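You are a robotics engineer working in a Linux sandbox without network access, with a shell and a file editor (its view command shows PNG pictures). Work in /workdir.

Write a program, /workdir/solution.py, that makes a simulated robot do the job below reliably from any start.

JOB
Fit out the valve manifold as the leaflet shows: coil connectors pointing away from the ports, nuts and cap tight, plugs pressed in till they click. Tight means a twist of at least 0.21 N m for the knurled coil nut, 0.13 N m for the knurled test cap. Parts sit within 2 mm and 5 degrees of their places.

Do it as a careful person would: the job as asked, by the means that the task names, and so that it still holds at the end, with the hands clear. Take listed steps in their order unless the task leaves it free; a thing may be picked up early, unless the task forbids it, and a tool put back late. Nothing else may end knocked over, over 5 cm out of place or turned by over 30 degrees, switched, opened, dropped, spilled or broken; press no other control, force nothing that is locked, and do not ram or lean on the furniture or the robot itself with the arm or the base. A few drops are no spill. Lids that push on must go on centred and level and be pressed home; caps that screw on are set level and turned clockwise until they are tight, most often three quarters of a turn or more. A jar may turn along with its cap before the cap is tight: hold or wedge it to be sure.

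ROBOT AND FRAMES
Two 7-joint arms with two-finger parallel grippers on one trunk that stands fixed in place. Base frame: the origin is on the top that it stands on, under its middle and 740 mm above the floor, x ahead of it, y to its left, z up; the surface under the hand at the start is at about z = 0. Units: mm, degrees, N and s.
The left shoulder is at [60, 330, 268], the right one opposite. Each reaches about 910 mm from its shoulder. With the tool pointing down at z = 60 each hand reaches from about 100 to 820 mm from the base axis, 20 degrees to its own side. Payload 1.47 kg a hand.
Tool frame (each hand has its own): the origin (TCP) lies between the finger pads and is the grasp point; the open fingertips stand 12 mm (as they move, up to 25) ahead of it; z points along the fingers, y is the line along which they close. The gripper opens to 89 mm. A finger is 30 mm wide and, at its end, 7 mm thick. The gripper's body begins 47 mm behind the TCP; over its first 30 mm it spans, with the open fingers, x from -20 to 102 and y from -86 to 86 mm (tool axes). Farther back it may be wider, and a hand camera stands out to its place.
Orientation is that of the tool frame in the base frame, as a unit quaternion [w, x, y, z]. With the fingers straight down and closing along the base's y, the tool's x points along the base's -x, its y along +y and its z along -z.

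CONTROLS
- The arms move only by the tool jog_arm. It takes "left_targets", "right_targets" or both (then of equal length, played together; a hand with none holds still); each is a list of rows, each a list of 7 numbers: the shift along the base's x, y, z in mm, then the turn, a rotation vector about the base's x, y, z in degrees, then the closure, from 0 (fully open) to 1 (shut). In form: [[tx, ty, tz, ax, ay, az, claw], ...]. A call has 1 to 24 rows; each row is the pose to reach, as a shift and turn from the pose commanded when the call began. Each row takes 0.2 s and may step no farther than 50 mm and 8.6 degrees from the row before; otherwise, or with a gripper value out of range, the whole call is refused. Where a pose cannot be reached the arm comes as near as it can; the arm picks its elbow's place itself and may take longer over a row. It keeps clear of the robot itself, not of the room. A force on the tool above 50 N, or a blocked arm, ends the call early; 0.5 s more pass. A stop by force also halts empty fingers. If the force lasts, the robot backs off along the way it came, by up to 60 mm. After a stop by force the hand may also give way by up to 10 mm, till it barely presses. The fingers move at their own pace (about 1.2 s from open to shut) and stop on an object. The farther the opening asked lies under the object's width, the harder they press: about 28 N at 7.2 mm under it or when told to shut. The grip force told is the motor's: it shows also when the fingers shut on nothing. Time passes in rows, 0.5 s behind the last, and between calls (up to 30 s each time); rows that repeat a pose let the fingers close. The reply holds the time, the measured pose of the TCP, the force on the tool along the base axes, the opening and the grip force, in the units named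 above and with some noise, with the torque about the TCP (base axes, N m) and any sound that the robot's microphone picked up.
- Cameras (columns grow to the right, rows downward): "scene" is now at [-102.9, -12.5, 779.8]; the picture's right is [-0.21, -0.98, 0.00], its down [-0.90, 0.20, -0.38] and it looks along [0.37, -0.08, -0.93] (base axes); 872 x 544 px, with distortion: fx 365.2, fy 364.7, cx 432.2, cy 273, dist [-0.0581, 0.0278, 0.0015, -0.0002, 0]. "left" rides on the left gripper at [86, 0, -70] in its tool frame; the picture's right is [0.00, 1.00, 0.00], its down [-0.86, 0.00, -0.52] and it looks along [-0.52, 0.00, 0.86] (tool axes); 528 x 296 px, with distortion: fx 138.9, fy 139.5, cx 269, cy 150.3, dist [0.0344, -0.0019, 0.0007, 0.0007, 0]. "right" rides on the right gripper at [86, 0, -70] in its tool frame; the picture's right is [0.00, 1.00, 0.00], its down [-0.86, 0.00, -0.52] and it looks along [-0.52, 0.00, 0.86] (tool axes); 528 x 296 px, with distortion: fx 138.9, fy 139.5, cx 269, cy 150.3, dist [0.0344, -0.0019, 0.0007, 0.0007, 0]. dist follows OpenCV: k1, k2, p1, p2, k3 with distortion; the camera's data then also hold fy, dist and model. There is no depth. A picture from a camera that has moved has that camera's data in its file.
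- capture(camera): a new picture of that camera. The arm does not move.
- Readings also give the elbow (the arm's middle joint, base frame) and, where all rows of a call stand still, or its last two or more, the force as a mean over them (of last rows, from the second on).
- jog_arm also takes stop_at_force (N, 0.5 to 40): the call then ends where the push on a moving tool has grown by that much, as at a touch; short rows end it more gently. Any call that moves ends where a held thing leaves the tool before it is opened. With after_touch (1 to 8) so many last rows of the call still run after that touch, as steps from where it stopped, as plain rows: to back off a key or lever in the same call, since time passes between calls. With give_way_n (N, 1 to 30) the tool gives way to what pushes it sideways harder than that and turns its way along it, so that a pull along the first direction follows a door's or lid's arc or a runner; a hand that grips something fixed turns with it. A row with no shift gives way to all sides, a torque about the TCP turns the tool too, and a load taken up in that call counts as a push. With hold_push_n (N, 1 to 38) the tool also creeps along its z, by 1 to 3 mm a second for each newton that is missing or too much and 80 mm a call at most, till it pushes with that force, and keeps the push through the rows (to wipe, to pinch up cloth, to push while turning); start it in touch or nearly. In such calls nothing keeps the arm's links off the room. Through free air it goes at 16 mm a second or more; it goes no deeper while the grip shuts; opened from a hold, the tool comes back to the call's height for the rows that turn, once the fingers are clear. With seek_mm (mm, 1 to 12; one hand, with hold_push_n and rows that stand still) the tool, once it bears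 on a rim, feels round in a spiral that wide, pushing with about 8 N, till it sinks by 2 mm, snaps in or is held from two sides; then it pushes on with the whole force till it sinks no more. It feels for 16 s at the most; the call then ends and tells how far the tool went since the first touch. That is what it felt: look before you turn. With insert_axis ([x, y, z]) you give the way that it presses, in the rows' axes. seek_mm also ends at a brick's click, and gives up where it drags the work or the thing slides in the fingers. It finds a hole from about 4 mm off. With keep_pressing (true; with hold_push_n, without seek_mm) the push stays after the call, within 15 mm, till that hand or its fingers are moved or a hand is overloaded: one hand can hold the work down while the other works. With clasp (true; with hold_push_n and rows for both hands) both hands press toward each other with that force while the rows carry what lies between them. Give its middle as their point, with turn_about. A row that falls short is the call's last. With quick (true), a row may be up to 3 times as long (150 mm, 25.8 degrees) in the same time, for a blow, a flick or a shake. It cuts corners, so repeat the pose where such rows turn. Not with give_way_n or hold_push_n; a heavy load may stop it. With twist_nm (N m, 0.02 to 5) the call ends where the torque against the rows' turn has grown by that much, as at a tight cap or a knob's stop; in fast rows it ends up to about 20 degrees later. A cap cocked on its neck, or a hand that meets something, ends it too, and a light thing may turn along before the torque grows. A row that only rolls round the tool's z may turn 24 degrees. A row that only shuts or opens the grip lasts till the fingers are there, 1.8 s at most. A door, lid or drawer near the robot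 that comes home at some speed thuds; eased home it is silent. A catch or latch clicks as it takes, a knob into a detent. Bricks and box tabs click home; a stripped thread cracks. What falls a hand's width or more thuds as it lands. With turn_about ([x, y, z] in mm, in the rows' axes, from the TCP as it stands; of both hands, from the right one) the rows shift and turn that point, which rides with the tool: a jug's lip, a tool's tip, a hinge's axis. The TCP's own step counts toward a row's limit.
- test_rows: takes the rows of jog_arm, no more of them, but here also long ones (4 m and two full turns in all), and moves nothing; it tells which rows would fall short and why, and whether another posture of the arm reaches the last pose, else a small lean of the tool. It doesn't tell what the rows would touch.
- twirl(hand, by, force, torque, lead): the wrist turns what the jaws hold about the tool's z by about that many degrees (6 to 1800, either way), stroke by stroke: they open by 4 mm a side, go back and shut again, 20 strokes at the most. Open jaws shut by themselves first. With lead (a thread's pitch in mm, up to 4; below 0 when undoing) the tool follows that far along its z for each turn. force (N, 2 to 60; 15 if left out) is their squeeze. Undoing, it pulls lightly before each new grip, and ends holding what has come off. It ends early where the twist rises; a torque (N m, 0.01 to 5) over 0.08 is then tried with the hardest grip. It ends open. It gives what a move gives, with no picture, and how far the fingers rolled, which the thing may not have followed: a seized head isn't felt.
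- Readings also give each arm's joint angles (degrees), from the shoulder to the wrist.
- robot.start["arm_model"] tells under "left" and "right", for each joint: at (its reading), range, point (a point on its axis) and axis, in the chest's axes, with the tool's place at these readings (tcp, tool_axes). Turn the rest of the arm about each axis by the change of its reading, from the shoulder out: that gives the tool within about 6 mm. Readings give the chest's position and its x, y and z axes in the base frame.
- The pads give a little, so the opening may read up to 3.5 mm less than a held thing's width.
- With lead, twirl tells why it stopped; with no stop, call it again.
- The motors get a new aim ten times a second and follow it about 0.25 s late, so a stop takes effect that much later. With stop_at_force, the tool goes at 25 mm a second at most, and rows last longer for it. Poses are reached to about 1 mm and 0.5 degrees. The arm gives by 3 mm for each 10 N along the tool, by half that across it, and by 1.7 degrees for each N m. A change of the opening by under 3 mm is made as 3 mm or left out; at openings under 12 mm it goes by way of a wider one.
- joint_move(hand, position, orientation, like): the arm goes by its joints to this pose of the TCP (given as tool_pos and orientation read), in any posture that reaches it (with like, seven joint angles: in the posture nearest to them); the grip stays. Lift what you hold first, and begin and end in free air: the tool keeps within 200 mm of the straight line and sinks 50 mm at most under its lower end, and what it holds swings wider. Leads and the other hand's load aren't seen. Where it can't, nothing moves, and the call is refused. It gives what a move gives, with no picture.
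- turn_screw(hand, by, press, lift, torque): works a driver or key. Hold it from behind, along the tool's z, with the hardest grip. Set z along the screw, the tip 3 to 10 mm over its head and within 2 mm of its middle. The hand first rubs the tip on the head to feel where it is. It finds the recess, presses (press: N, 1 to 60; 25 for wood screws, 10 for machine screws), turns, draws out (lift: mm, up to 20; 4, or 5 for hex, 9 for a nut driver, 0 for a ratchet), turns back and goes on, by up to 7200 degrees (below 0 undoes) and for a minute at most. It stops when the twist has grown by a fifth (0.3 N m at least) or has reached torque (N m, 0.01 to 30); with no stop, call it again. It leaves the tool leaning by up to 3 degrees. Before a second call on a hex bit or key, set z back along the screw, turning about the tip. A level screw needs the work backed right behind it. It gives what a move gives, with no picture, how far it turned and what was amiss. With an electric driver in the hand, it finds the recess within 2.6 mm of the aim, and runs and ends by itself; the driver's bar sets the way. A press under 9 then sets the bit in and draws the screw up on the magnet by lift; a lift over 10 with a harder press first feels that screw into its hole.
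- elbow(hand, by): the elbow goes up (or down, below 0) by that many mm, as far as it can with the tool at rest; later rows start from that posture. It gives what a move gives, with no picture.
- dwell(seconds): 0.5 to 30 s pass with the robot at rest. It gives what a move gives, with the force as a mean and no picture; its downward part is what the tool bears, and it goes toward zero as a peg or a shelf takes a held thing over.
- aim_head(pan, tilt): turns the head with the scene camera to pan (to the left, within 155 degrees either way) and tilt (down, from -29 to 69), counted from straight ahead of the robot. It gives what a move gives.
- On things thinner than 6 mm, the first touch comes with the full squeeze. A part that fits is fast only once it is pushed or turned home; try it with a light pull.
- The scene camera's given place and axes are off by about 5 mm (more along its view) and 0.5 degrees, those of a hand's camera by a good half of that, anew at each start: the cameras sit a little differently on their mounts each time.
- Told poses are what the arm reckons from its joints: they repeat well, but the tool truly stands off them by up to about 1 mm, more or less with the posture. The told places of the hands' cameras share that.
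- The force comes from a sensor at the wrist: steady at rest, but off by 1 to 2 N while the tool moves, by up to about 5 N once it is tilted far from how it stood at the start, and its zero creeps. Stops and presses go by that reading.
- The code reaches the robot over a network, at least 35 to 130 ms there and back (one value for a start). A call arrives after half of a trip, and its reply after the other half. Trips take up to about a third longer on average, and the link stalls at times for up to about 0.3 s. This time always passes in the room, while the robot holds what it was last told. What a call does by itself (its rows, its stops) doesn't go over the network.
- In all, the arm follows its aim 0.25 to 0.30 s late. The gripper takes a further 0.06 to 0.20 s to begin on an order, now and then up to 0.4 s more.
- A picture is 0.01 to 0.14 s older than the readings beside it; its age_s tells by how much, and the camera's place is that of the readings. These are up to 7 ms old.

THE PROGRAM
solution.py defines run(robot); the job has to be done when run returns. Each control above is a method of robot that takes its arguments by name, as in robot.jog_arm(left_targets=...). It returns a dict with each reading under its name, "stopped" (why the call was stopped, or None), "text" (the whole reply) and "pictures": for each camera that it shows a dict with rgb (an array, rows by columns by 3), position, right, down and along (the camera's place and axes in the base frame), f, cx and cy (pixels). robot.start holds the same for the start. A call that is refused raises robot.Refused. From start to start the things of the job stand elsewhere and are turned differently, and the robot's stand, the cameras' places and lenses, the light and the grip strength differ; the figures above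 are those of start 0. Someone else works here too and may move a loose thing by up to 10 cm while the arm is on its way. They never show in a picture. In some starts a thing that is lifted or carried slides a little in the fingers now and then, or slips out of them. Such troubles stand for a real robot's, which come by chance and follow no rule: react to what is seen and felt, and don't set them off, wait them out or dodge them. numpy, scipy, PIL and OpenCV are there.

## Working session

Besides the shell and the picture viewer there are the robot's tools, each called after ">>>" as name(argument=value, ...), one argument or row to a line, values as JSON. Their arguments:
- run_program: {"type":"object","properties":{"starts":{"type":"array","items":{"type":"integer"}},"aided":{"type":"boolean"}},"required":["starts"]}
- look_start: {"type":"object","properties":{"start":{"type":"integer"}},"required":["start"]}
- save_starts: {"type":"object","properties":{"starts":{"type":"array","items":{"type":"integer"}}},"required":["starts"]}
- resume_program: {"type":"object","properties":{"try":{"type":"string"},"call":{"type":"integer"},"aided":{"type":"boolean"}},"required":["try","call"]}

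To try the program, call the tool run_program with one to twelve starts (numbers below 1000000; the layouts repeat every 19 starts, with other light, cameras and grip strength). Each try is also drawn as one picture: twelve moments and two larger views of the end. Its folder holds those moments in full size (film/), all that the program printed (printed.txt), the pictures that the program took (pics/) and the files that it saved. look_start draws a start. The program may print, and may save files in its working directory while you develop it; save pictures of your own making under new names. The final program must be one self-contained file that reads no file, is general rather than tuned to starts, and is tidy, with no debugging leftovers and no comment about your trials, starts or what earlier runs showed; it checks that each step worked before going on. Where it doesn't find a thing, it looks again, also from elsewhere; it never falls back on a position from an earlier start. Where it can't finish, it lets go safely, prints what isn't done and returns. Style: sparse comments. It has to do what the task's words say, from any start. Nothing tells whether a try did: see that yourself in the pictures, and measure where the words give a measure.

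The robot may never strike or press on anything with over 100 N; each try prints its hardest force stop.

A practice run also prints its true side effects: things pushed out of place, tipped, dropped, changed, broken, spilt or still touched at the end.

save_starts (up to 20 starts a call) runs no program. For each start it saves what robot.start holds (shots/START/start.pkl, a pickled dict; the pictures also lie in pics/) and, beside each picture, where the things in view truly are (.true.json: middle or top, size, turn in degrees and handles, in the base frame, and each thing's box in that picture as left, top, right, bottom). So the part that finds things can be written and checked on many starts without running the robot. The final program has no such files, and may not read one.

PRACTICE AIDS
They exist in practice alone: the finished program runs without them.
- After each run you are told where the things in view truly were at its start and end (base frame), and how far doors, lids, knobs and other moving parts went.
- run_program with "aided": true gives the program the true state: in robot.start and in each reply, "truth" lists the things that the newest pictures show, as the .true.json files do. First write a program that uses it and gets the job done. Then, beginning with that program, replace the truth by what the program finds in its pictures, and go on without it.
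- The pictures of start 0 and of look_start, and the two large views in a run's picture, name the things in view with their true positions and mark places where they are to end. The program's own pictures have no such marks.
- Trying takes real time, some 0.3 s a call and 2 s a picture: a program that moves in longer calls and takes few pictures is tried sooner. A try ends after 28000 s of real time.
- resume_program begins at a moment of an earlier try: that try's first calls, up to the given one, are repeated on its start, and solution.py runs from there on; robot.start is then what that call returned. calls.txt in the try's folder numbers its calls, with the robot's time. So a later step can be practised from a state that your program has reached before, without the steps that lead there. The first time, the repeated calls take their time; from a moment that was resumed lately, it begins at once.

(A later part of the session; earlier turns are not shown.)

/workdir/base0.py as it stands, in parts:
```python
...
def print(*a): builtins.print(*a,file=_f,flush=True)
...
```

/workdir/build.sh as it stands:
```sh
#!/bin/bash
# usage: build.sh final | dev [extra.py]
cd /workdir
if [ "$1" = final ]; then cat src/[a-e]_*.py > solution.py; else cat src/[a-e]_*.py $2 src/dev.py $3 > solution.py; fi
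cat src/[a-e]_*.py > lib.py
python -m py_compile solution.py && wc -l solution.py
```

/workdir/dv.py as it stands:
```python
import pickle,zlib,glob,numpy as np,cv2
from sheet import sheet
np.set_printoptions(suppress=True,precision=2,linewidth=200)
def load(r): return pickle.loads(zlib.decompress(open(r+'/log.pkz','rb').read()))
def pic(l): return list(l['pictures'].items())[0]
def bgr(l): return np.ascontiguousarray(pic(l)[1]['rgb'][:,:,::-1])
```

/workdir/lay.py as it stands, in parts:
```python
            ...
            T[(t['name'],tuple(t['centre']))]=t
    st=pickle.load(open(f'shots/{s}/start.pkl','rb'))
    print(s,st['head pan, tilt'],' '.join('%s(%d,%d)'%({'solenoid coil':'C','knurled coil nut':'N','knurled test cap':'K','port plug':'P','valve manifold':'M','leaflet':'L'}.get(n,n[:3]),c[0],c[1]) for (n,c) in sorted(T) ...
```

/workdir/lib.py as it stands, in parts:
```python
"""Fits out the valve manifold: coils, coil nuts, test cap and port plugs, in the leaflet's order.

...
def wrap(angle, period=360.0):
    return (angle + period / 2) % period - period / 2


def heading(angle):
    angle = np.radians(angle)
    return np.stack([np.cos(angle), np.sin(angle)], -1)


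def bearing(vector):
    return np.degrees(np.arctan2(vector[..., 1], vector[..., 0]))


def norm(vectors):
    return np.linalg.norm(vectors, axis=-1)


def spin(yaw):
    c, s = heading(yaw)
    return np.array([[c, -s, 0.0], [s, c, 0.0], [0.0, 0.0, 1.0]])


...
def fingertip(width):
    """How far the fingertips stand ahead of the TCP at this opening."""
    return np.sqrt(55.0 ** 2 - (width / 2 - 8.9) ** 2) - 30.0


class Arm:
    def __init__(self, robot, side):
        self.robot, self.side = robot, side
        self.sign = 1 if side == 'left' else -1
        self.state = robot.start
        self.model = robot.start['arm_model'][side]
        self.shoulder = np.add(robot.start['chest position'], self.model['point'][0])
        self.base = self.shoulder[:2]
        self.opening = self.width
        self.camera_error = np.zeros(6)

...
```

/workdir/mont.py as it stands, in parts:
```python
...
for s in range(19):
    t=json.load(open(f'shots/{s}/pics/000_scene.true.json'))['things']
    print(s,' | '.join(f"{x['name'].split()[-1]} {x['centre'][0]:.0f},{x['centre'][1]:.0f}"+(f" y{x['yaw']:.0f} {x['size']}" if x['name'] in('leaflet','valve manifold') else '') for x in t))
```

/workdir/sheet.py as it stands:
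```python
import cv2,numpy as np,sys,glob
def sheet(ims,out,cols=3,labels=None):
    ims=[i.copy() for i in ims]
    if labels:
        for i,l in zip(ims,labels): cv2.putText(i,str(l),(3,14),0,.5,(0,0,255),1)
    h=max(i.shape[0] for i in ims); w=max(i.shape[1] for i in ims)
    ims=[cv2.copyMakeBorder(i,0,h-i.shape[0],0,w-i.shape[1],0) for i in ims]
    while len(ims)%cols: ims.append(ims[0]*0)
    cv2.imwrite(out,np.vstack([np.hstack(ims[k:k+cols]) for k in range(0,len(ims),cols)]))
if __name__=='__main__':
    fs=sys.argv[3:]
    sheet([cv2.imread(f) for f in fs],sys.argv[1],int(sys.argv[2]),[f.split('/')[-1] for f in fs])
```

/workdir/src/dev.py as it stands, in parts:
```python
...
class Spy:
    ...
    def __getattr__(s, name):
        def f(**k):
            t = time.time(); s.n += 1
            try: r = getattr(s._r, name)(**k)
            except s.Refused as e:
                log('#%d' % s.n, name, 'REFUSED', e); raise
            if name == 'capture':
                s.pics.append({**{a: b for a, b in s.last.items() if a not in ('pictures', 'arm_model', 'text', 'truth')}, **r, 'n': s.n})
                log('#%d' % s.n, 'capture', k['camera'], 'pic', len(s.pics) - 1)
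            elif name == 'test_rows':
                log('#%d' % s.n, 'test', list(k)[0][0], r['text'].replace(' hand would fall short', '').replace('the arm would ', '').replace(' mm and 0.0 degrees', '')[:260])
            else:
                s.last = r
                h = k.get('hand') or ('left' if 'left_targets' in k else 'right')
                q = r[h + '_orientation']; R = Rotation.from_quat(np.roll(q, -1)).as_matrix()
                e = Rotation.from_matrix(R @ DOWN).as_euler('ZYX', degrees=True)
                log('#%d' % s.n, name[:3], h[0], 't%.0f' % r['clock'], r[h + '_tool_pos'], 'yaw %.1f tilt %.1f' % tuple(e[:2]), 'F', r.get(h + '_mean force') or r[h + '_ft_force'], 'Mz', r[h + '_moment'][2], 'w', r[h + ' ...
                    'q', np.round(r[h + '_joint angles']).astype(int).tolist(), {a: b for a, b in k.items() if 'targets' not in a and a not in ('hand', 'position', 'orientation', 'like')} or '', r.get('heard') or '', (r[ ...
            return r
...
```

View /workdir/v/a.png

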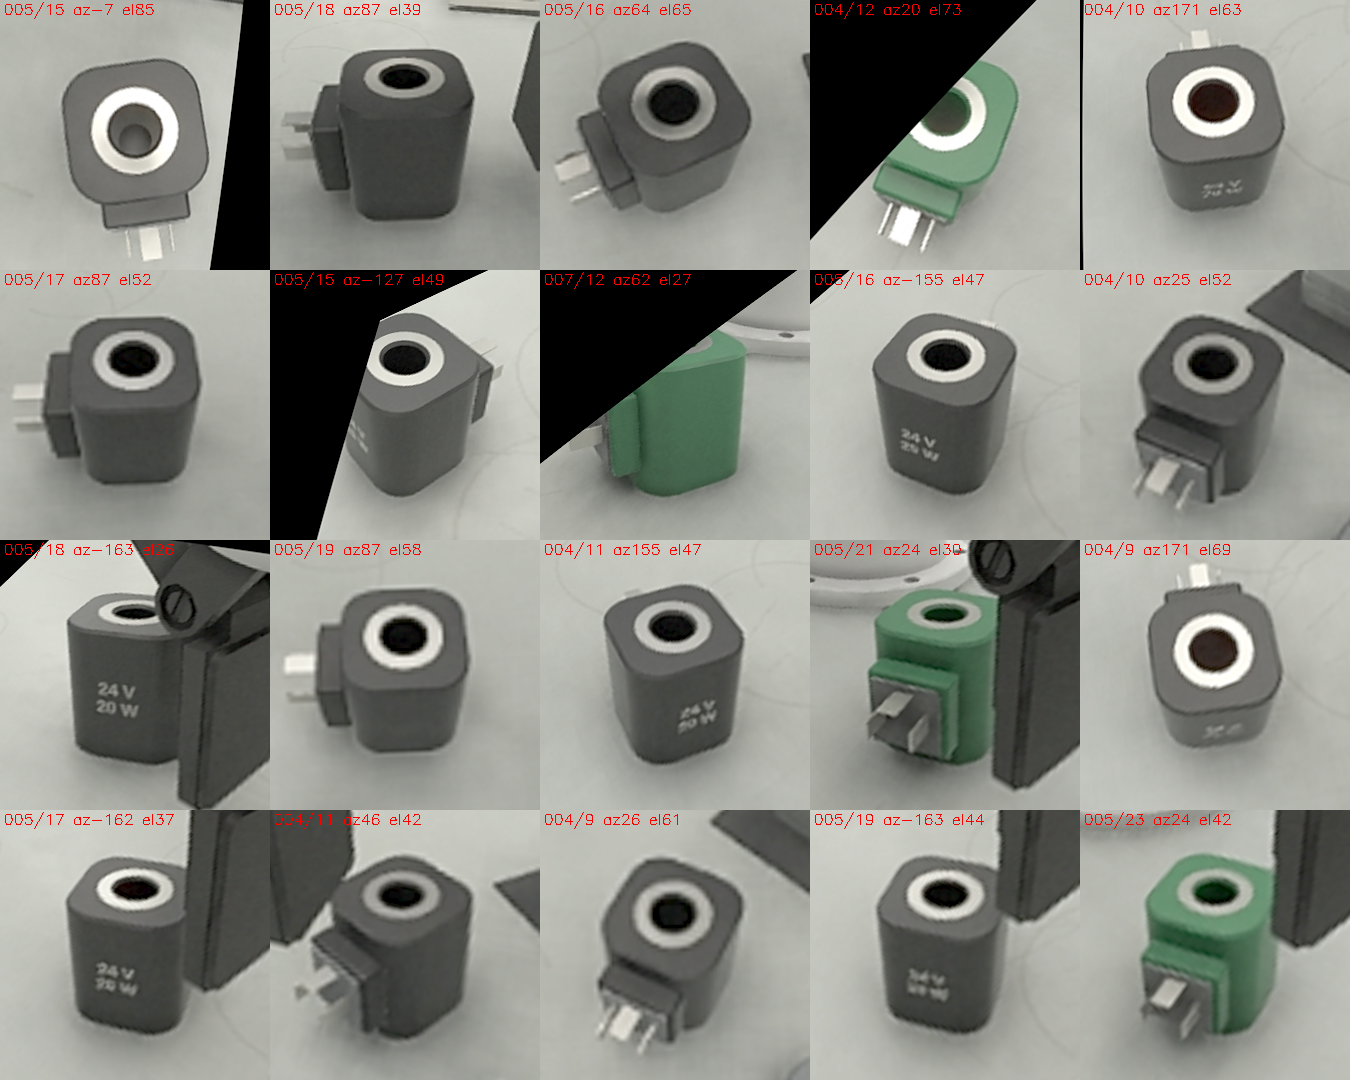

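```bash
cd /workdir; cat > src/b_vision.py <<'E'

@dataclass(frozen=True)
class Solid:
    """An upright prism with a rounded-rectangle section: centre, half sides, corner radius, heights."""
    x: float
    y: float
    a: float
    b: float
    radius: float
    low: float
    high: float

    def vertices(self):
        around = heading(np.arange(7.5, 360, 15))
        ring = np.sign(around) * [self.a, self.b] + 1.006 * self.radius * around + [self.x, self.y]
        return np.vstack([np.c_[ring, np.full(len(ring), z)] for z in (self.low, self.high)])

    def distance(self, points):
        out = np.abs(points[..., :2] - [self.x, self.y]) - [self.a, self.b]
        side = norm(np.maximum(out, 0)) + np.minimum(out.max(-1), 0) - self.radius
        return np.maximum(side, np.maximum(points[..., 2] - self.high, self.low - points[..., 2]))


def cylinder(radius, low, high, x=0.0, y=0.0):
    return Solid(x, y, 0, 0, radius, low, high)


STEMS = [(26.0, y) for y in (62.0, 0.0, -62.0)]
PORTS = [(-32.0, y) for y in (74.0, 39.0, -39.0, -74.0)]
TEST_POINT = (-32.0, 0.0)
DECK = 34.5
SHAPES = {
    'coil': [Solid(0, 0, 9, 9, 10, 0, 44), Solid(22.5, 0, 4, 13, 0.5, 10, 37)],
    'nut': [cylinder(14, 0, 16)],
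    'cap': [cylinder(11, 0, 19)],
    'plug': [cylinder(8, 0, 9), cylinder(11.5, 9, 11), cylinder(7.5, 11, 23)],
    'manifold': [Solid(0, 0, 70, 115, 0, 0, 3), Solid(0, 0, 53, 93, 2, 3, DECK), cylinder(7, DECK, 63, *TEST_POINT),
                 *(cylinder(6.5, DECK, 97, *stem) for stem in STEMS)],
}
PINS = Solid(32, 0, 6, 9, 0, 17, 32)
KINDS = {'grey': ('nut', 'coil'), 'green': ('coil',), 'yellow': ('plug', 'cap'), 'red': ('plug',), 'blue': ('plug',)}


@dataclass(eq=False)
class Thing:
    kind: str
    origin: np.ndarray
    axes: np.ndarray = field(default_factory=lambda: np.eye(3))
    colour: str = 'grey'
    score: float = 0.0
    grain: float = 9.0

    @property
    def height(self):
        return SHAPES[self.kind][-1 if self.kind == 'plug' else 0].high

    @property
    def centre(self):
        return self.to_world([0, 0, self.height / 2])

    @property
    def yaw(self):
        return bearing(self.axes[:, 0])

    @property
    def upright(self):
        return self.axes[2, 2] > 0.98

    def to_world(self, points):
        return self.origin + np.asarray(points) @ self.axes.T

    def to_own(self, points):
        return (points - self.origin) @ self.axes

    def moved(self, twist):
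        """A copy shifted by twist[:3] and turned about its middle by the rotation vector twist[3:]."""
        turn, centre = Rotation.from_rotvec(twist[3:], degrees=True).as_matrix(), self.centre
        return Thing(self.kind, centre + twist[:3] + turn @ (self.origin - centre), turn @ self.axes, self.colour)

    def hulls(self):
        return [self.to_world(solid.vertices()) for solid in SHAPES[self.kind]]

    def distance(self, points):
        own = self.to_own(points)
        return np.min([solid.distance(own) for solid in SHAPES[self.kind] + [PINS] * (self.kind == 'coil')], 0)


class View:
    """A picture with its camera; pixels behind known obstacles are marked as blocked."""

    def __init__(self, picture, error=np.zeros(6), screens=()):
        self.picture = picture
        self.origin, self.axes = self.camera(error)
        rgb = picture['rgb'].astype(np.float32) + 1
        self.rgb = rgb / np.median(rgb[:len(rgb) * 2 // 3].reshape(-1, 3), 0).astype(np.float32)
        self.shade = self.rgb.min(2)
        self.blocked = np.zeros(rgb.shape[:2], np.uint8)
        for vertices in screens:
            ahead = vertices[(vertices - self.origin) @ self.axes[:, 2] > 5]
            if len(ahead) > 2:
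                cv2.fillConvexPoly(self.blocked, cv2.convexHull(self.project(ahead).round().astype(np.int32)), 1)
        self.blocked = cv2.dilate(self.blocked, np.ones((3, 3), np.uint8))

    def camera(self, error):
        axes = np.c_[self.picture['right'], self.picture['down'], self.picture['along']]
        return self.picture['position'] + axes @ error[:3], axes @ Rotation.from_rotvec(error[3:], degrees=True).as_matrix()

    def project(self, points, error=None):
        origin, axes = (self.origin, self.axes) if error is None else self.camera(error)
        local = (points - origin) @ axes
        depth = np.maximum(local[..., 2], 1.0)
        x, y = local[..., 0] / depth, local[..., 1] / depth
        k1, k2, p1, p2, k3 = self.picture['dist']
        r = np.minimum(x * x + y * y, 6.0)
        gain = 1 + r * (k1 + r * (k2 + r * k3))
        u = x * gain + np.clip(2 * p1 * x * y + p2 * (r + 2 * x * x), -0.1, 0.1)
        v = y * gain + np.clip(p1 * (r + 2 * y * y) + 2 * p2 * x * y, -0.1, 0.1)
        pixels = np.stack([self.picture['f'] * u + self.picture['cx'], self.picture['fy'] * v + self.picture['cy']], -1)
        return np.clip(pixels, -5000, 5000)

    def grain(self, point):
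        """Millimetres to the pixel at this point."""
        return max((point - self.origin) @ self.axes[:, 2], 0.6 * norm(point - self.origin)) / self.picture['f']

    def open_at(self, pixels):
        u, v = np.moveaxis(pixels.round().astype(int), -1, 0)
        rows, columns = self.blocked.shape
        inside = (u > 1) & (v > 1) & (u < columns - 2) & (v < rows - 2)
        return inside & (self.blocked[np.clip(v, 0, rows - 1), np.clip(u, 0, columns - 1)] == 0)

    def warp(self, points):
        pixels = self.project(points).astype(np.float32)
        return cv2.remap(self.rgb, pixels, None, cv2.INTER_LINEAR, borderMode=cv2.BORDER_REPLICATE), self.open_at(pixels)

    def edges(self, pixels, normals, signs, reach):
        """The strongest step along each normal: brighter outside for sign 1, darker for -1, either for 0."""
        steps = np.arange(-reach - 0.6, reach + 0.61, 0.2)
        line = pixels[:, None] + steps[:, None] * normals[:, None]
        profile = map_coordinates(self.shade, [line[..., 1], line[..., 0]], order=3, mode='nearest')
        rise = (profile[:, 6:] - profile[:, :-6]) / np.maximum(profile.max(1, keepdims=True), 0.3)
        rise = np.where(signs[:, None] == 0, np.abs(rise), rise * signs[:, None])
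        best = rise.argmax(1)
        good = (rise.max(1) > 0.08) & (best > 0) & (best < rise.shape[1] - 1) & self.open_at(pixels)
        return pixels + steps[3:-3][best, None] * normals, good


def circle(x, y, z, radius, count):
    around = np.c_[heading(np.arange(count) * 360 / count), np.zeros(count)]
    return np.array([x, y, z]) + radius * around, around


def mark_normals(view, points, outward):
    """Picture normals of level edges, given by their points and outward directions."""
    pixels = view.project(points)
    along = view.project(points + 0.1 * np.cross([0, 0, 1.0], outward)) - pixels
    normals = along[:, ::-1] * [1, -1] / np.maximum(norm(along), 1e-9)[:, None]
    return normals * np.sign(((view.project(points + 0.1 * outward) - pixels) * normals).sum(1))[:, None]


def outline(view, thing):
    """Points of the thing on its visible edges, with their picture normals and signs."""
    rims = []
    for vertices in thing.hulls():
        pixels = view.project(vertices).astype(np.float32)
        order = cv2.convexHull(pixels, returnPoints=False)[:, 0]
        rims.append((vertices[order], pixels[order]))
    points, normals = [], []
    for vertices, pixels in rims:
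        sides = np.roll(pixels, -1, 0) - pixels
        run = np.r_[0, np.cumsum(np.maximum(norm(sides), 1e-6))]
        marks = (np.arange(48) + 0.5) * run[-1] / 48
        index = np.searchsorted(run, marks) - 1
        share = ((marks - run[index]) / np.diff(run)[index])[:, None]
        spots = pixels[index] + share * sides[index]
        free = [all(cv2.pointPolygonTest(other, tuple(spot), True) < -0.4 for _, other in rims if other is not pixels)
                for spot in spots.tolist()]
        points.append((vertices[index] * (1 - share) + np.roll(vertices, -1, 0)[index] * share)[free])
        normals.append((sides[index][:, ::-1] * [1, -1] / np.diff(run)[index, None])[free])
    signs = [np.ones(sum(map(len, points)))]
    if thing.kind == 'coil' and thing.axes[2, 2] > 0.9:
        for radius, sign in ((11.7, -1), (7.2, 1)):
            ring, outward = circle(0, 0, 44, radius, 16)
            points.append(thing.to_world(ring))
            normals.append(mark_normals(view, points[-1], outward @ thing.axes.T))
            signs.append(np.full(16, sign))
    return np.vstack(points), np.vstack(normals), np.concatenate(signs)


def table_moves(thing):
    round_part = thing.kind != 'coil' and abs(thing.axes[2, 2]) > 0.9
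    return np.eye(6)[[0, 1] if round_part else [0, 1, 5]]


def fit(views, thing, reaches=(7.0, 4.0, 2.0, 1.5), moves=None):
    """Moves the thing until its outline lies on the edges in the pictures."""
    moves = table_moves(thing) if moves is None else moves
    for reach in reaches:
        matches = []
        for view in views:
            points, normals, signs = outline(view, thing)
            found, good = view.edges(view.project(points), normals, signs, max(reach / view.grain(thing.centre), 1.3))
            matches.append((view, thing.to_own(points[good]), found[good], normals[good]))

        def misfit(amounts):
            trial = thing.moved(amounts @ moves)
            gaps = [((view.project(trial.to_world(own)) - found) * normals).sum(1) for view, own, found, normals in matches]
            return np.concatenate([*gaps, 0.02 * amounts])

        thing = thing.moved(least_squares(misfit, np.zeros(len(moves)), loss='cauchy', f_scale=max(reach / 4, 0.4),
                                          max_nfev=8).x @ moves)
    return thing


def colour_name(tint):
    red, green, blue = tint
    if min(red, green) - blue > 0.45 * max(tint) and red < 1.9 * green:
        return 'yellow'
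    for name, own, others, lead in (('red', red, (green, blue), 0.35), ('blue', blue, (red, green), 0.25),
                                    ('green', green, (red, blue), 0.16)):
        if own - max(others) > lead * own and own - min(others) > 0.1:
            return name
    return 'grey'


def appraise(view, thing):
    """How well the thing's silhouette overlaps what is darker than the table there, and its tint."""
    centre = thing.centre
    ray = (centre - view.origin) / norm(centre - view.origin)
    across = np.cross(ray, view.axes[:, 1])
    frame = np.array([across, np.cross(ray, across)]) / norm(across)
    step = 1.0 if thing.kind == 'coil' else 0.5
    rgb, seen = view.warp(centre + step * np.stack(np.meshgrid(*[np.arange(-56, 57)] * 2), -1) @ frame)

    def draw(vertices, value):
        rays = vertices - view.origin
        flat = (rays * (norm(centre - view.origin) / (rays @ ray))[:, None]) @ frame.T / step + 56
        cv2.fillConvexPoly(body, cv2.convexHull((16 * flat).round().astype(np.int32)), value, shift=4)

    body = np.zeros(seen.shape, np.uint8)
    for vertices in thing.hulls():
        draw(vertices, 1)
    gap = cv2.distanceTransform(1 - body, cv2.DIST_L2, 3)
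    if thing.kind == 'coil' and thing.axes[2, 2] > 0.9:
        draw(thing.to_world(circle(0, 0, 44, 14, 16)[0]), 2)
    inside, around = (body == 1) & seen, (gap > 0) & (gap < 13) & seen
    if inside.sum() < 0.55 * (body == 1).sum() or around.sum() < 100:
        return 0.0, np.ones(3)
    rgb = rgb / np.maximum(np.percentile(rgb[around], 65, axis=0), 0.05)
    shade = rgb.min(2)
    level = np.percentile(shade[inside], 65)
    dark = shade < min((1 + level) / 2, 0.8)
    return (dark & inside).sum() / (inside.sum() + (dark & around).sum()), np.median(rgb[inside], 0)


def rate(views, thing):
    marks = [appraise(view, thing) for view in views]
    thing.score = float(np.mean([score for score, _ in marks]))
    thing.colour = colour_name(marks[-1][1])
    thing.grain = min(view.grain(thing.centre) for view in views)
    return thing


def resting(kind, axes, view, spot):
    """A thing of this kind lying on the table, its middle seen where the spot is."""
    thing = Thing(kind, np.zeros(3), axes)
    lift = thing.centre[2] - np.vstack(thing.hulls())[:, 2].min()
    ray = spot - view.origin
    return thing.moved(np.r_[view.origin + ray * (lift - view.origin[2]) / ray[2] - thing.centre, 0, 0, 0])


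def identify(view, spot, colour):
    guesses = []
    for kind in KINDS[colour]:
        yaws = range(0, 360, 30) if kind == 'coil' else (0,)
        first = [rate([view], resting(kind, spin(yaw), view, spot)) for yaw in yaws[:1]]
        if first[0].score > 0.35:
            rough = fit([view], first[0], (9.0, 5.0))
            turned = sorted((rate([view], rough.moved(np.r_[0, 0, 0, 0, 0, yaw])) for yaw in yaws), key=lambda t: -t.score)
            guesses += [rate([view], fit([view], thing, (4.0, 2.5, 1.5))) for thing in turned[:4]]
    return max((thing for thing in guesses if thing.kind in KINDS[thing.colour]), key=lambda t: t.score, default=None)


def table_grid(z, step):
    return np.stack([*np.meshgrid(np.arange(-110, 570, step), np.arange(-800, 800, step), indexing='ij')], -1) \
        @ np.eye(2, 3) + [0, 0, z]


def blobs(view):
    """Spots on the table that are darker or more coloured than their surroundings, with their colours."""
    grid = table_grid(10, 2.5)
    rgb, seen = view.warp(grid)
    seen &= norm(grid[..., :2] - view.origin[:2]) < 1.5 * view.origin[2]

    def blur(image, sigma):
        weight = cv2.GaussianBlur(seen.astype(np.float32), (0, 0), sigma)[..., None]
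        return cv2.GaussianBlur(image * seen[..., None], (0, 0), sigma) / np.maximum(weight, 1e-3)

    table = cv2.resize(cv2.medianBlur(np.clip(rgb[::3, ::3] * 120, 1, 255).astype(np.uint8), 19), rgb.shape[1::-1]) / 120
    tint = (rgb / table).astype(np.float32)
    shade = np.repeat(np.minimum(tint.min(2), 1)[..., None], 3, 2)
    depth = np.max([(blur(shade, 2.5 * sigma) - blur(shade, sigma))[..., 0] for sigma in (3.5, 8)], 0) * seen
    peaks = np.argwhere((depth > 0.11) & (depth == cv2.dilate(depth, np.ones((11, 11), np.uint8))))
    tint = blur(tint * (1.05 - shade), 2.5) / blur(1.05 - shade, 2.5).clip(1e-3)
    return [(grid[i, j], colour_name(tint[i, j])) for i, j in peaks]


def find_parts(view):
    found = [identify(view, spot, colour) for spot, colour in blobs(view)]
    parts = []
    for thing in sorted((thing for thing in found if thing and thing.score > 0.6), key=lambda t: -t.score):
        if all(norm(thing.centre - other.centre) > 22 for other in parts):
            parts.append(thing)
    return parts


def find_manifold(view):
    """Rough pose of the manifold from its dark ports and the dark mat under it, with a score."""
    step, maps = 2.5, []
    for z in (3, DECK):
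        rgb, seen = view.warp(table_grid(z, step))
        maps.append((np.clip((0.6 - rgb.max(2)) / 0.25, 0, 1) * seen).astype(np.float32))
    offsets = step * np.stack(np.meshgrid(*[np.arange(-62, 63)] * 2, indexing='ij'), -1)
    best = (-1.0, None)
    for yaw in range(0, 360, 4):
        own = offsets @ spin(yaw)[:2, :2]
        mat, deck = (np.abs(own) - [70, 115]).max(-1), (np.abs(own) - [55, 95]).max(-1)
        port = np.min([norm(own - port) for port in PORTS], 0)
        masks = (((mat < -2) & (deck > 2), (mat > 3) & (mat < 16)), (port < 7, (port > 11) & (deck < -3)))
        score = sum(cv2.filter2D(dark, -1, (on / on.sum() - off / off.sum()).astype(np.float32))
                    for dark, (on, off) in zip(maps, masks))
        if score.max() > best[0]:
            where = np.unravel_index(score.argmax(), score.shape)
            best = (score.max(), Thing('manifold', table_grid(0, step)[where], spin(yaw)))
    best[1].score = float(best[0])
    return best[1]


def manifold_marks():
    """Level edges of the manifold: points, outward directions and signs."""
    marks = [(*circle(*port, DECK, 9, 20), 1) for port in PORTS]
    marks += [(*circle(*stem, 97, 5, 12), 0) for stem in STEMS] + [(*circle(*TEST_POINT, 62.7, 5, 12), 0)]
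    for half, z, sign in (((54.5, 94.5), DECK, -1), ((70, 115), 3, 1)):
        for outward in np.array([(1, 0), (-1, 0), (0, 1), (0, -1)]):
            along = np.linspace(-0.85, 0.85, 16)[:, None] * np.abs(outward[::-1])
            marks.append((np.c_[(outward + along) * half, np.full(16, z)], np.tile([*outward, 0], (16, 1)), sign))
    return (np.vstack([m[0] for m in marks]), np.vstack([m[1] for m in marks]),
            np.concatenate([np.full(len(m[0]), m[2]) for m in marks]))


def fit_manifold(views, manifold, calibrate):
    """Fits the manifold's pose, and if asked the camera's mounting error, to the pictures."""
    points, outward, signs = manifold_marks()
    values = np.r_[np.zeros(7), manifold.origin[:2], manifold.yaw]
    stiffness = np.r_[0.3, 0.3, 0.2, 2, 2, 2, 3] * (1 if calibrate else 1000)

    def placed(values):
        return Thing('manifold', np.r_[values[7:9], 0], spin(values[9]))

    for reach in (7, 6, 5, 4, 3, 2, 1.5, 1.5) if calibrate else (3, 2, 1.5):
        thing, matches = placed(values), []
        world = thing.to_world(points)
        for view in views:
            rays = thing.to_own(view.origin) - points
            at_deck = points + rays * ((DECK - points[:, 2]) / rays[:, 2])[:, None]
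            hidden = (points[:, 2] < 10) & ((np.abs(at_deck[:, :2]) - [55, 95]).max(1) < 3)
            normals = mark_normals(view, world, outward @ thing.axes.T)
            found, good = view.edges(view.project(world, values[:6]), normals, signs, reach)
            matches.append((view, good & ~hidden, found, normals))

        def misfit(values):
            world = placed(values).to_world(points)
            gaps = [(((view.project(world, values[:6]) - found) * normals).sum(1) + values[6] * signs)[good]
                    for view, good, found, normals in matches]
            return np.concatenate([*gaps, np.repeat(values[:7] * stiffness / 4, 16)])

        result = least_squares(misfit, values, loss='cauchy', f_scale=reach / 5, max_nfev=12)
        values = result.x
    manifold = placed(values)
    manifold.score = float((np.abs(result.fun[:-112]) < 0.5).sum() / len(views))
    return manifold, values[:6]


def hand_solids(width):
    """Corner points of the hand's convex pieces in the tool frame."""
    def block(*levels):
        return np.array([(x, y, z) for xs, ys, z in levels for x in xs for y in ys], float)

    half, tip, knuckle = width / 2, fingertip(width), 60 + 0.3 * width
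    pieces = [block(((-20, 37), (-51, 51), -47), ((-20, 37), (-51, 51), -75)),
              block(((-60, 45), (-51, 51), -75), ((-60, 45), (-51, 51), -150)),
              block(((72, 110), (-20, 20), -62), ((40, 110), (-20, 20), -100))]
    for side in (-1, 1):
        def span(inner, outer):
            return side * inner, side * outer
        pieces += [block(((-15, 15), span(half, half + 7), tip), ((-15, 15), span(half, half + 8), tip - 40)),
                   block(((-10, 10), span(half, half + 13), tip - 9), ((-13, 13), span(half, half + 17), tip - 45)),
                   block(((-16, 16), span(half, half + 19), tip - 42), ((-18, 18), span(half, knuckle), -45),
                         ((-18, 18), span(half, knuckle), -65))]
    return pieces

E
./build.sh final >/dev/null; cat > tv.py <<'E'
from dv import *
import lib,json,sys,time
from lib import *
from scipy.spatial.transform import Rotation as Rot
NAME={'solenoid coil':'coil','knurled coil nut':'nut','knurled test cap':'cap','port plug':'plug'}
def truth_things(T):
    out=[]
    for t in T:
        if t['name'] in NAME:
            k=NAME[t['name']]; o=np.array([*t['centre'][:2],t['foot_top_z'][0]]); ax=spin(t['yaw']+90)
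            if k=='coil': o=o-9.5*ax[:,0]
            out.append(Thing(k,o,ax))
    return out
def robot_screens():
    return [cylinder(78,0,12,60,y).vertices() for y in(330,-330)]+[cylinder(52,z,z+100,60,y).vertices() for y in(330,-330) for z in (0,100,200)]+[cylinder(52,0,50).vertices(),Solid(5,0,30,22,0,0,330).vertices()]
def mkview(l,cam,man=None,err=np.zeros(6)):
    sc=robot_screens()+(man.hulls() if man else [])
    if cam!='scene':
        R=Rot.from_quat(np.roll(l[cam+'_orientation'],-1)).as_matrix(); p=np.array(l[cam+'_tool_pos'])
        hs=hand_solids(l[cam+'_width']); sc+=[p+h@R.T for h in hs[:1]+hs[3:]]
    return View(l['pictures'][cam],err,sc)
def draw(v,things,k=2,box=None):
    im=np.ascontiguousarray(v.picture['rgb'][:,:,::-1]).copy(); im[v.blocked>0]=im[v.blocked>0]*np.array([1,.8,.8])
    im=cv2.resize(im,None,fx=k,fy=k,interpolation=cv2.INTER_CUBIC)
    for t in things:
        for u in v.project(outline(v,t)[0]): cv2.circle(im,tuple(np.round(u*k+(k-1)/2).astype(int).tolist()),0,(0,0,255),-1)
        u=v.project(t.centre)*k; cv2.putText(im,'%s%s%.2f'%(t.colour[:3],t.kind[:2],t.score),(int(u[0])+12,int(u[1])),0,.4,(255,0,0))
    return im
def compare(F,T,tag,v):
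    s=[]
    for t in T:
        f=min(F,key=lambda f:norm(f.origin-t.origin),default=None)
        if f is None or norm(f.origin-t.origin)>22: s.append('MISS %s(%d,%d)%s'%(t.kind,*t.origin[:2],'' if v.open_at(v.project(t.centre)) else 'hid'))
        else: s.append('%s%s%s:%.2f'%('' if f.kind==t.kind else 'WRONG',f.colour[:3],f.kind[:2],f.score)+('/%d'%wrap(f.yaw-t.yaw) if t.kind=='coil' else ''))
    for f in F:
        if all(norm(f.origin-t.origin)>22 for t in T): s.append('FALSE %s %s(%d,%d):%.2f'%(f.colour,f.kind,*f.origin[:2],f.score))
    print(tag,' '.join(s))
if __name__=='__main__':
    for s in range(19):
        st=pickle.load(open(f'shots/{s}/start.pkl','rb')); T=json.load(open(f'shots/{s}/pics/000_scene.true.json'))['things']
        t=time.time(); v=mkview(st,'scene'); m=find_manifold(v); t1=time.time()
        m2,_=fit_manifold([v],m,False); t2=time.time()
        v=mkview(st,'scene',m2); F=find_parts(v)
        tm=[t for t in T if t['name']=='valve manifold'][0]['centre']
        compare(F,truth_things(T),'%d man %.2f %s %.0f fit %s %.1f n%d t%.1f %.1f %.1f\n  '%(s,m.score,m.origin[:2]-tm[:2],m.yaw,m2.origin[:2]-tm[:2],m2.yaw,m2.score,t1-t,t2-t1,time.time()-t2),v)
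        if s==0: cv2.imwrite('v/a.png',draw(v,F))
E
python tv.py
```

```text
0 man 1.40 [-2.5 -5. ] 0 fit [-2.34 -4.43] -0.0 n192 t1.7 0.1 5.2
   WRONGgrenu:0.66/-107 MISS coil(103,163) WRONGgrenu:0.68/-44 grenu:0.88 grenu:0.89 grenu:0.90 WRONGgrenu:0.70 redpl:0.92 blupl:0.90 yelpl:0.91 MISS plug(158,-118) FALSE grey nut(579,-98):0.77 FALSE grey nut(573,110):0.64 FALSE grey nut(-56,655):0.61 FALSE grey nut(557,57):0.61 FALSE grey nut(521,-86):0.61 FALSE grey coil(439,733):0.60
1 man 1.38 [2.5 2.5] 0 fit [0.97 2.88] 0.1 n198 t1.8 0.1 4.7
   WRONGgrenu:0.71/-72 greco:0.62/-9 WRONGgrenu:0.66/-18 grenu:0.86 grenu:0.87 grenu:0.86 WRONGgrenu:0.64 redpl:0.83 blupl:0.92 yelpl:0.89 MISS plug(337,132) FALSE grey nut(575,21):0.65 FALSE grey nut(379,657):0.64 FALSE grey nut(538,-71):0.62 FALSE grey nut(267,742):0.61 FALSE grey coil(426,715):0.61
2 man 1.43 [-10.   0.] 0 fit [-9.29  0.67] -0.2 n189 t1.8 0.1 5.0
   MISS coil(208,341) MISS coil(297,144) WRONGgrenu:0.69/-11 grenu:0.90 grenu:0.87 grenu:0.89 WRONGgrenu:0.64 redpl:0.83 MISS plug(104,-11)hid yelpl:0.87 MISS plug(363,89) FALSE grey nut(576,-74):0.78 FALSE grey coil(184,337):0.71 FALSE grey nut(577,134):0.64 FALSE grey nut(375,659):0.64 FALSE grey coil(272,140):0.64 FALSE grey coil(432,730):0.61 FALSE grey nut(519,-62):0.60
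3 man 1.29 [0. 5.] 0 fit [-0.88  5.82] -0.1 n179 t1.9 0.1 5.1
   greco:0.61/144 MISS coil(400,157) greco:0.72/-33 grenu:0.90 grenu:0.82 grenu:0.90 WRONGgrenu:0.68 redpl:0.91 blupl:0.90 MISS plug(113,39) yelpl:0.91 FALSE grey nut(580,-93):0.83 FALSE grey nut(572,-23):0.79 FALSE grey nut(581,-142):0.79 FALSE grey nut(525,-192):0.63 FALSE grey nut(398,760):0.63 FALSE grey coil(412,774):0.63 FALSE grey nut(568,183):0.63 FALSE grey nut(57,536):0.61
4 man 1.48 [2.5 7.5] 0 fit [1.04 6.45] -0.1 n220 t1.9 0.1 4.4
   MISS coil(222,440) MISS coil(123,207) WRONGgrenu:0.67/-64 grenu:0.91 grenu:0.89 grenu:0.89 MISS cap(286,414) redpl:0.91 blupl:0.92 MISS plug(77,-36)hid MISS plug(86,-115) FALSE grey nut(575,125):0.80 FALSE grey nut(564,193):0.77 FALSE grey nut(525,12):0.64 FALSE grey nut(531,292):0.64 FALSE grey nut(549,402):0.62 FALSE grey nut(507,190):0.61
5 man 1.40 [-5.   2.5] 0 fit [-6.36  1.68] -0.1 n129 t1.9 0.1 4.3
   WRONGgrenu:0.68/-82 MISS coil(129,155) greco:0.77/-30 grenu:0.88 grenu:0.86 grenu:0.89 WRONGgrenu:0.71 redpl:0.94 MISS plug(113,-15)hid yelpl:0.92 yelpl:0.92 FALSE grey nut(396,765):0.64 FALSE grey coil(414,779):0.64 FALSE grey nut(526,-35):0.61 FALSE grey nut(575,108):0.61
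6 man 1.37 [7.5 0. ] 0 fit [ 5.93 -0.25] 0.0 n150 t1.8 0.1 4.6
   greco:0.73/5 MISS coil(245,609) greco:0.74/139 grenu:0.89 grenu:0.84 grenu:0.84 MISS cap(337,446) redpl:0.88 MISS plug(81,-50)hid yelpl:0.88 MISS plug(340,388) FALSE grey nut(557,258):0.83 FALSE grey nut(562,160):0.81 FALSE grey nut(547,326):0.78 FALSE grey nut(569,412):0.75 FALSE grey nut(516,422):0.64 FALSE grey nut(505,140):0.64 FALSE grey nut(490,317):0.63 FALSE grey nut(536,535):0.62
7 man 1.52 [ 2.5 -2.5] 0 fit [ 1.45 -1.53] 0.3 n211 t1.7 0.0 5.0
   MISS coil(80,-93) greco:0.80/1 WRONGgrenu:0.67/-42 grenu:0.84 grenu:0.90 grenu:0.91 yelca:0.90 redpl:0.94 blupl:0.91 yelpl:0.92 yelpl:0.89 FALSE grey nut(577,-283):0.81 FALSE grey nut(573,-380):0.81 FALSE grey nut(574,-211):0.78 FALSE grey coil(479,707):0.66 FALSE grey nut(293,552):0.63 FALSE grey nut(348,549):0.62
8 man 1.44 [-2.5 -5. ] 0 fit [-4.44 -6.14] -0.2 n147 t1.7 0.1 4.5
   greco:0.64/90 MISS coil(255,305) greco:0.68/172 MISS nut(309,-474) grenu:0.85 grenu:0.85 WRONGgrenu:0.66 redpl:0.87 blupl:0.89 MISS plug(403,-214) MISS plug(423,-80) FALSE grey nut(572,-238):0.84 FALSE grey nut(570,-334):0.83 FALSE grey nut(570,-286):0.82 FALSE grey nut(568,-168):0.79 FALSE grey coil(239,282):0.67 FALSE grey nut(513,-151):0.64 FALSE grey coil(529,-7):0.62 FALSE grey nut(573,35):0.62
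9 man 1.52 [0. 5.] 0 fit [-0.3   4.77] 0.1 n187 t1.7 0.0 4.2
   WRONGgrenu:0.71/-114 MISS coil(126,70) WRONGgrenu:0.69/-41 grenu:0.90 grenu:0.87 grenu:0.88 WRONGgrenu:0.66 redpl:0.88 MISS plug(108,-14)hid yelpl:0.91 yelpl:0.93 FALSE grey coil(404,757):0.66 FALSE grey nut(548,-21):0.64 FALSE grey nut(569,256):0.64 FALSE grey nut(-20,754):0.62 FALSE grey coil(427,792):0.61
10 man 1.45 [7.5 0. ] 0 fit [ 7.09 -0.03] 0.9 n146 t1.7 0.1 4.4
   greco:0.88/-1 MISS coil(31,106) WRONGgrenu:0.69/-30 grenu:0.91 grenu:0.92 grenu:0.86 WRONGgrenu:0.67 redpl:0.91 blupl:0.94 yelpl:0.89 yelpl:0.90 FALSE grey nut(465,809):0.71 FALSE grey nut(576,34):0.65 FALSE grey nut(373,661):0.63 FALSE grey nut(532,-242):0.63 FALSE grey nut(228,661):0.62 FALSE grey coil(417,717):0.61
11 man 1.39 [0.  2.5] 0 fit [-0.96  1.89] 0.0 n126 t1.8 0.1 3.7
   WRONGgrenu:0.61/-34 MISS coil(295,245) MISS coil(220,459)hid grenu:0.91 grenu:0.86 grenu:0.89 yelca:0.92 redpl:0.95 blupl:0.94 yelpl:0.93 yelpl:0.92 FALSE grey coil(408,775):0.67 FALSE grey nut(-58,768):0.64 FALSE grey nut(544,-81):0.63 FALSE grey nut(392,766):0.63
12 man 1.50 [2.5 0. ] 0 fit [ 1.39 -0.76] 0.3 n216 t1.8 0.1 3.6
   WRONGgrenu:0.68/-29 greco:0.70/-32 WRONGgrenu:0.64/-35 grenu:0.85 grenu:0.89 grenu:0.87 MISS cap(362,386) MISS plug(115,16)hid blupl:0.92 yelpl:0.93 yelpl:0.90 FALSE grey nut(397,753):0.64 FALSE grey coil(424,786):0.61
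13 man 1.11 [ 0.  -7.5] 0 fit [ 0.11 -6.8 ] 0.1 n165 t1.9 0.0 3.6
   WRONGgrenu:0.71/40 MISS coil(119,149) grenu:0.81 grenu:0.83 grenu:0.84 WRONGgrenu:0.68 redpl:0.90 blupl:0.85 WRONGgrenu:0.70 MISS plug(409,115) FALSE grey nut(581,151):0.83 FALSE grey nut(578,53):0.81 FALSE grey nut(576,219):0.78 FALSE grey nut(579,101):0.78 FALSE grey nut(521,40):0.64 FALSE grey nut(520,218):0.60 FALSE grey coil(109,129):0.60
14 man 1.46 [-2.5 -7.5] 0 fit [-3.44 -7.52] -0.2 n187 t1.9 0.1 4.2
   WRONGgrenu:0.67/-68 MISS coil(225,227) MISS coil(102,-3)hid MISS nut(129,-267) grenu:0.90 grenu:0.91 yelca:0.90 redpl:0.93 blupl:0.94 yelpl:0.88 MISS plug(218,-108) FALSE grey nut(572,275):0.64 FALSE grey nut(398,743):0.63 FALSE grey nut(525,70):0.62 FALSE grey coil(210,207):0.62 FALSE grey coil(429,781):0.61
15 man 1.49 [2.5 2.5] 0 fit [3.03 2.75] -0.2 n176 t2.0 0.1 3.5
   greco:0.69/140 greco:0.72/-5 WRONGgrenu:0.70/-2 MISS nut(84,-32)hid grenu:0.86 grenu:0.90 WRONGgrenu:0.65 redpl:0.93 blupl:0.91 MISS plug(306,-18) MISS plug(118,25)hid FALSE grey nut(556,-34):0.63 FALSE grey nut(547,146):0.60
16 man 1.50 [5. 5.] 0 fit [5.64 5.25] 0.5 n177 t1.9 0.1 4.1
   MISS coil(246,374) greco:0.64/-85 MISS coil(174,502)hid grenu:0.87 grenu:0.87 grenu:0.87 WRONGgrenu:0.74 redpl:0.88 blupl:0.93 MISS plug(380,129) MISS plug(371,298) FALSE grey nut(568,-135):0.78 FALSE grey nut(566,-36):0.78 FALSE grey nut(558,34):0.76 FALSE grey nut(533,139):0.66 FALSE grey nut(558,245):0.64 FALSE grey nut(510,-140):0.63 FALSE grey nut(503,41):0.62 FALSE grey nut(542,190):0.61
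17 man 1.48 [-2.5  2.5] 0 fit [-2.25  2.12] 0.2 n219 t1.9 0.1 5.7
   WRONGgrenu:0.66/-80 MISS coil(90,207) WRONGgrenu:0.64/-64 MISS nut(125,-1)hid grenu:0.86 grenu:0.86 MISS cap(371,-29) redpl:0.88 blupl:0.92 WRONGyelca:0.69 yelpl:0.89 FALSE grey nut(565,-245):0.80 FALSE grey nut(565,-147):0.79 FALSE grey nut(559,-76):0.77 FALSE grey nut(565,-196):0.76 FALSE grey nut(562,130):0.65 FALSE grey nut(370,651):0.63 FALSE grey nut(503,-66):0.62 FALSE grey nut(508,-247):0.62
18 man 1.46 [ 0.  -2.5] 0 fit [-1.44 -3.27] -0.3 n213 t1.8 0.1 4.3
   greco:0.65/-156 greco:0.64/15 greco:0.68/-31 grenu:0.88 grenu:0.89 MISS nut(162,153) WRONGgrenu:0.63 redpl:0.90 blupl:0.95 MISS plug(185,-61) MISS plug(290,-51) FALSE grey nut(572,50):0.79 FALSE grey nut(562,-46):0.79 FALSE grey nut(572,120):0.77 FALSE grey nut(566,3):0.75 FALSE grey nut(503,-53):0.64 FALSE grey nut(517,124):0.60
```

```bash
cd /workdir; cat > t3.py <<'E'
from tv import *
st=pickle.load(open(f'shots/0/start.pkl','rb'))
v=mkview(st,'scene'); m=find_manifold(v); v=mkview(st,'scene',m)
F=find_parts(v); im=draw(v,F,3)
for s,c in blobs(v):
    u=v.project(s)*3+1; cv2.circle(im,tuple(u.astype(int).tolist()),3,(0,255,0),-1); 
    if abs(s[1])<400: print(s,c)
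cv2.imwrite('v/a.png',im[450:1150,750:1750])
t=[f for f in F if f.kind=='plug'][0]; p,n,s=outline(v,t); print((((v.project(p)-v.project(t.centre))*n).sum(1)>0).mean())
E
python t3.py
```

```text
[-110. -360.   10.] grey
[-110. -305.   10.] grey
[-110. -250.   10.] grey
[-110.  -197.5   10. ] grey
[-110.  -167.5   10. ] grey
[-20.  307.5  10. ] grey
[ 87.5 152.5  10. ] green
[ 152.5 -122.5   10. ] yellow
[155.   62.5  10. ] grey
[ 162.5 -227.5   10. ] yellow
[ 185.  -347.5   10. ] red
[217.5 122.5  10. ] grey
[272.5 222.5  10. ] grey
[285. 120.  10.] grey
[ 310. -260.   10.] grey
[ 367.5 -235.    10. ] blue
[410.  -52.5  10. ] grey
[515.  -82.5  10. ] grey
[ 527.5 -152.5   10. ] red
[ 530. -180.   10.] blue
[ 535. -265.   10.] grey
[547.5  57.5  10. ] grey
[567.5 -97.5  10. ] grey
[567.5 -17.5  10. ] blue
[567.5   2.5  10. ] red
[567.5 112.5  10. ] grey
[567.5 377.5  10. ] grey
1.0
```

View /workdir/v/a.png

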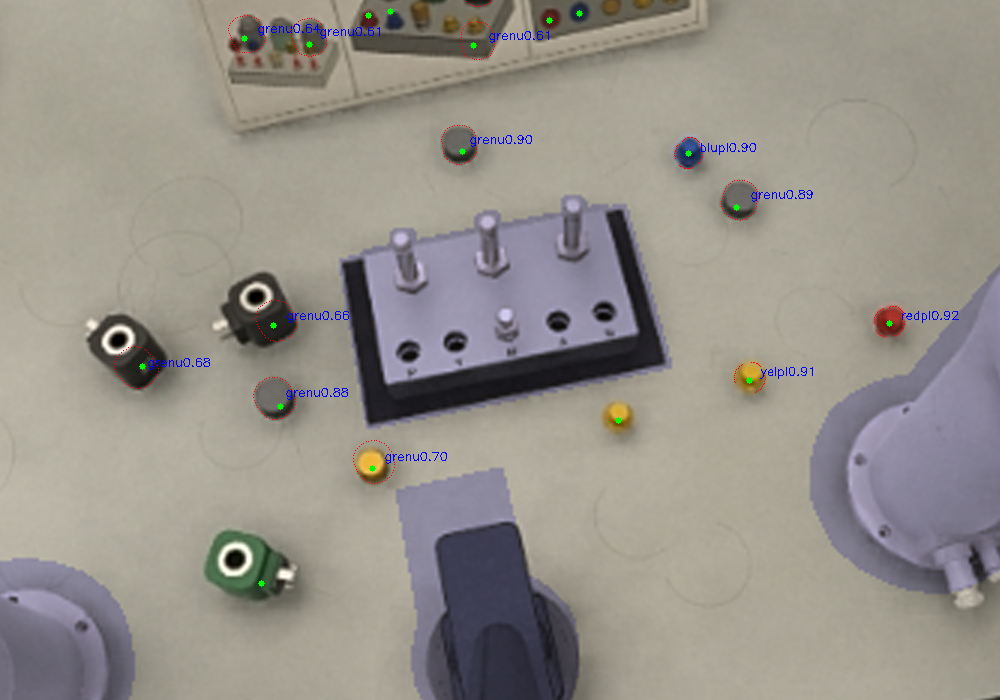

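```bash
cd /workdir; cat > t4.py <<'E'
from tv import *
rows=[]
def do(l,cam,T,tag):
    tm=[t for t in T if t['name']=='valve manifold']
    v=mkview(l,cam,Thing('manifold',np.r_[tm[0]['centre'][:2],0]) if tm else None)
    for t in truth_things(T):
        if norm(t.origin[:2]-v.origin[:2])>1.4*v.origin[2] or not v.open_at(v.project(t.centre)): continue
        f=fit([v],t,(10,7,4,2,1.5)); s,tint=appraise(v,f)
        rows.append((t.kind,cam=='scene',s,*tint,colour_name(tint),tag,*t.origin[:2]))
for s in range(19):
    st=pickle.load(open(f'shots/{s}/start.pkl','rb'))
    for c in ('scene','left','right'): do(st,c,json.load(open(f'shots/{s}/pics/000_{c}.true.json'))['things'],s)
for k in ('coil','nut','cap','plug'):
    for sc in (1,0):
        R=[r for r in rows if r[0]==k and r[1]==sc]; print(k,sc,len(R),'score pct',np.percentile([r[2] for r in R],[5,15,50,90]))
        for c in KINDS:
            A=np.array([r[3:6] for r in R if r[6]==c and r[2]>.7])
            if len(A):
                m=A.max(1); print('   ',c,len(A),A.min(0),A.max(0),'yel',np.percentile((A[:,:2].min(1)-A[:,2])/m,[0,50,100]),'r/g',np.percentile(A[:,0]/A[:,1],[0,50,100]),'g',np.percentile((A[:,1]-A[:,[0,2]].max(1))/m,[0,100]),'b',np.percentile((A[:,2]-A[:,:2].max(1))/m,[0,100]))
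E
python t4.py
```

```text
coil 1 53 score pct [0.29 0.69 0.78 0.89]
    grey 32 [0.27 0.26 0.26] [0.5  0.62 0.53] yel [-0.11 -0.    0.02] r/g [0.74 1.02 1.04] g [-0.04  0.15] b [-0.15  0.03]
    green 11 [0.29 0.45 0.34] [0.54 0.75 0.61] yel [-0.13 -0.09 -0.07] r/g [0.64 0.71 0.75] g [0.17 0.26] b [-0.26 -0.17]
coil 0 62 score pct [0.72 0.79 0.87 0.91]
    grey 48 [0.23 0.23 0.22] [0.6  0.65 0.6 ] yel [-0.13 -0.01  0.04] r/g [0.78 1.01 1.06] g [-0.05  0.15] b [-0.15  0.03]
    green 12 [0.31 0.43 0.34] [0.58 0.78 0.63] yel [-0.16 -0.09 -0.06] r/g [0.61 0.71 0.75] g [0.17 0.25] b [-0.25 -0.17]
nut 1 55 score pct [0.82 0.85 0.87 0.91]
    grey 53 [0.65 0.65 0.68] [0.75 0.75 0.79] yel [-0.05 -0.04 -0.02] r/g [0.99 1.   1.01] g [-0.05 -0.02] b [0.02 0.05]
nut 0 61 score pct [0.81 0.86 0.9  0.92]
    grey 58 [0.59 0.59 0.61] [0.76 0.76 0.79] yel [-0.07 -0.04 -0.02] r/g [0.97 1.   1.02] g [-0.06 -0.02] b [0.01 0.06]
cap 1 19 score pct [0.   0.83 0.89 0.91]
    grey 8 [0.81 0.71 0.37] [1.15 0.99 0.51] yel [0.41 0.43 0.44] r/g [1.09 1.16 1.17] g [-0.14 -0.08] b [-0.59 -0.51]
    yellow 9 [0.86 0.75 0.35] [1.05 0.95 0.46] yel [0.45 0.46 0.48] r/g [1.08 1.14 1.18] g [-0.15 -0.08] b [-0.61 -0.53]
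cap 0 33 score pct [0.82 0.85 0.9  0.92]
    grey 28 [0.72 0.61 0.3 ] [1.28 1.13 0.68] yel [0.27 0.41 0.45] r/g [1.03 1.14 1.25] g [-0.2  -0.03] b [-0.65 -0.41]
    yellow 5 [0.72 0.63 0.29] [1.11 1.   0.5 ] yel [0.45 0.46 0.47] r/g [1.1  1.12 1.16] g [-0.14 -0.09] b [-0.6  -0.55]
plug 1 69 score pct [0.84 0.87 0.9  0.93]
    grey 16 [0.86 0.73 0.37] [1.05 0.91 0.48] yel [0.36 0.41 0.44] r/g [1.12 1.15 1.19] g [-0.16 -0.1 ] b [-0.57 -0.49]
    yellow 20 [0.9  0.76 0.29] [1.07 0.93 0.43] yel [0.45 0.49 0.53] r/g [1.13 1.18 1.19] g [-0.16 -0.11] b [-0.69 -0.58]
    red 18 [0.71 0.33 0.32] [0.89 0.49 0.47] yel [0.01 0.02 0.03] r/g [1.8  2.14 2.36] g [-0.58 -0.44] b [-0.6  -0.46]
    blue 15 [0.28 0.4  0.65] [0.46 0.56 0.87] yel [-0.6  -0.52 -0.43] r/g [0.7  0.76 0.83] g [-0.42 -0.29] b [0.29 0.42]
plug 0 79 score pct [0.8  0.87 0.92 0.94]
    grey 18 [0.79 0.68 0.36] [1.06 0.94 0.51] yel [0.32 0.4  0.43] r/g [1.11 1.15 1.19] g [-0.16 -0.1 ] b [-0.59 -0.42]
    yellow 22 [0.89 0.75 0.26] [1.08 0.93 0.43] yel [0.45 0.49 0.56] r/g [1.12 1.17 1.2 ] g [-0.16 -0.11] b [-0.71 -0.58]
    red 17 [0.67 0.32 0.31] [0.92 0.52 0.51] yel [0.01 0.02 0.04] r/g [1.65 2.12 2.5 ] g [-0.6  -0.39] b [-0.63 -0.4 ]
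    blue 20 [0.24 0.37 0.68] [0.49 0.59 0.88] yel [-0.67 -0.51 -0.41] r/g [0.64 0.75 0.83] g [-0.49 -0.28] b [0.28 0.49]
```

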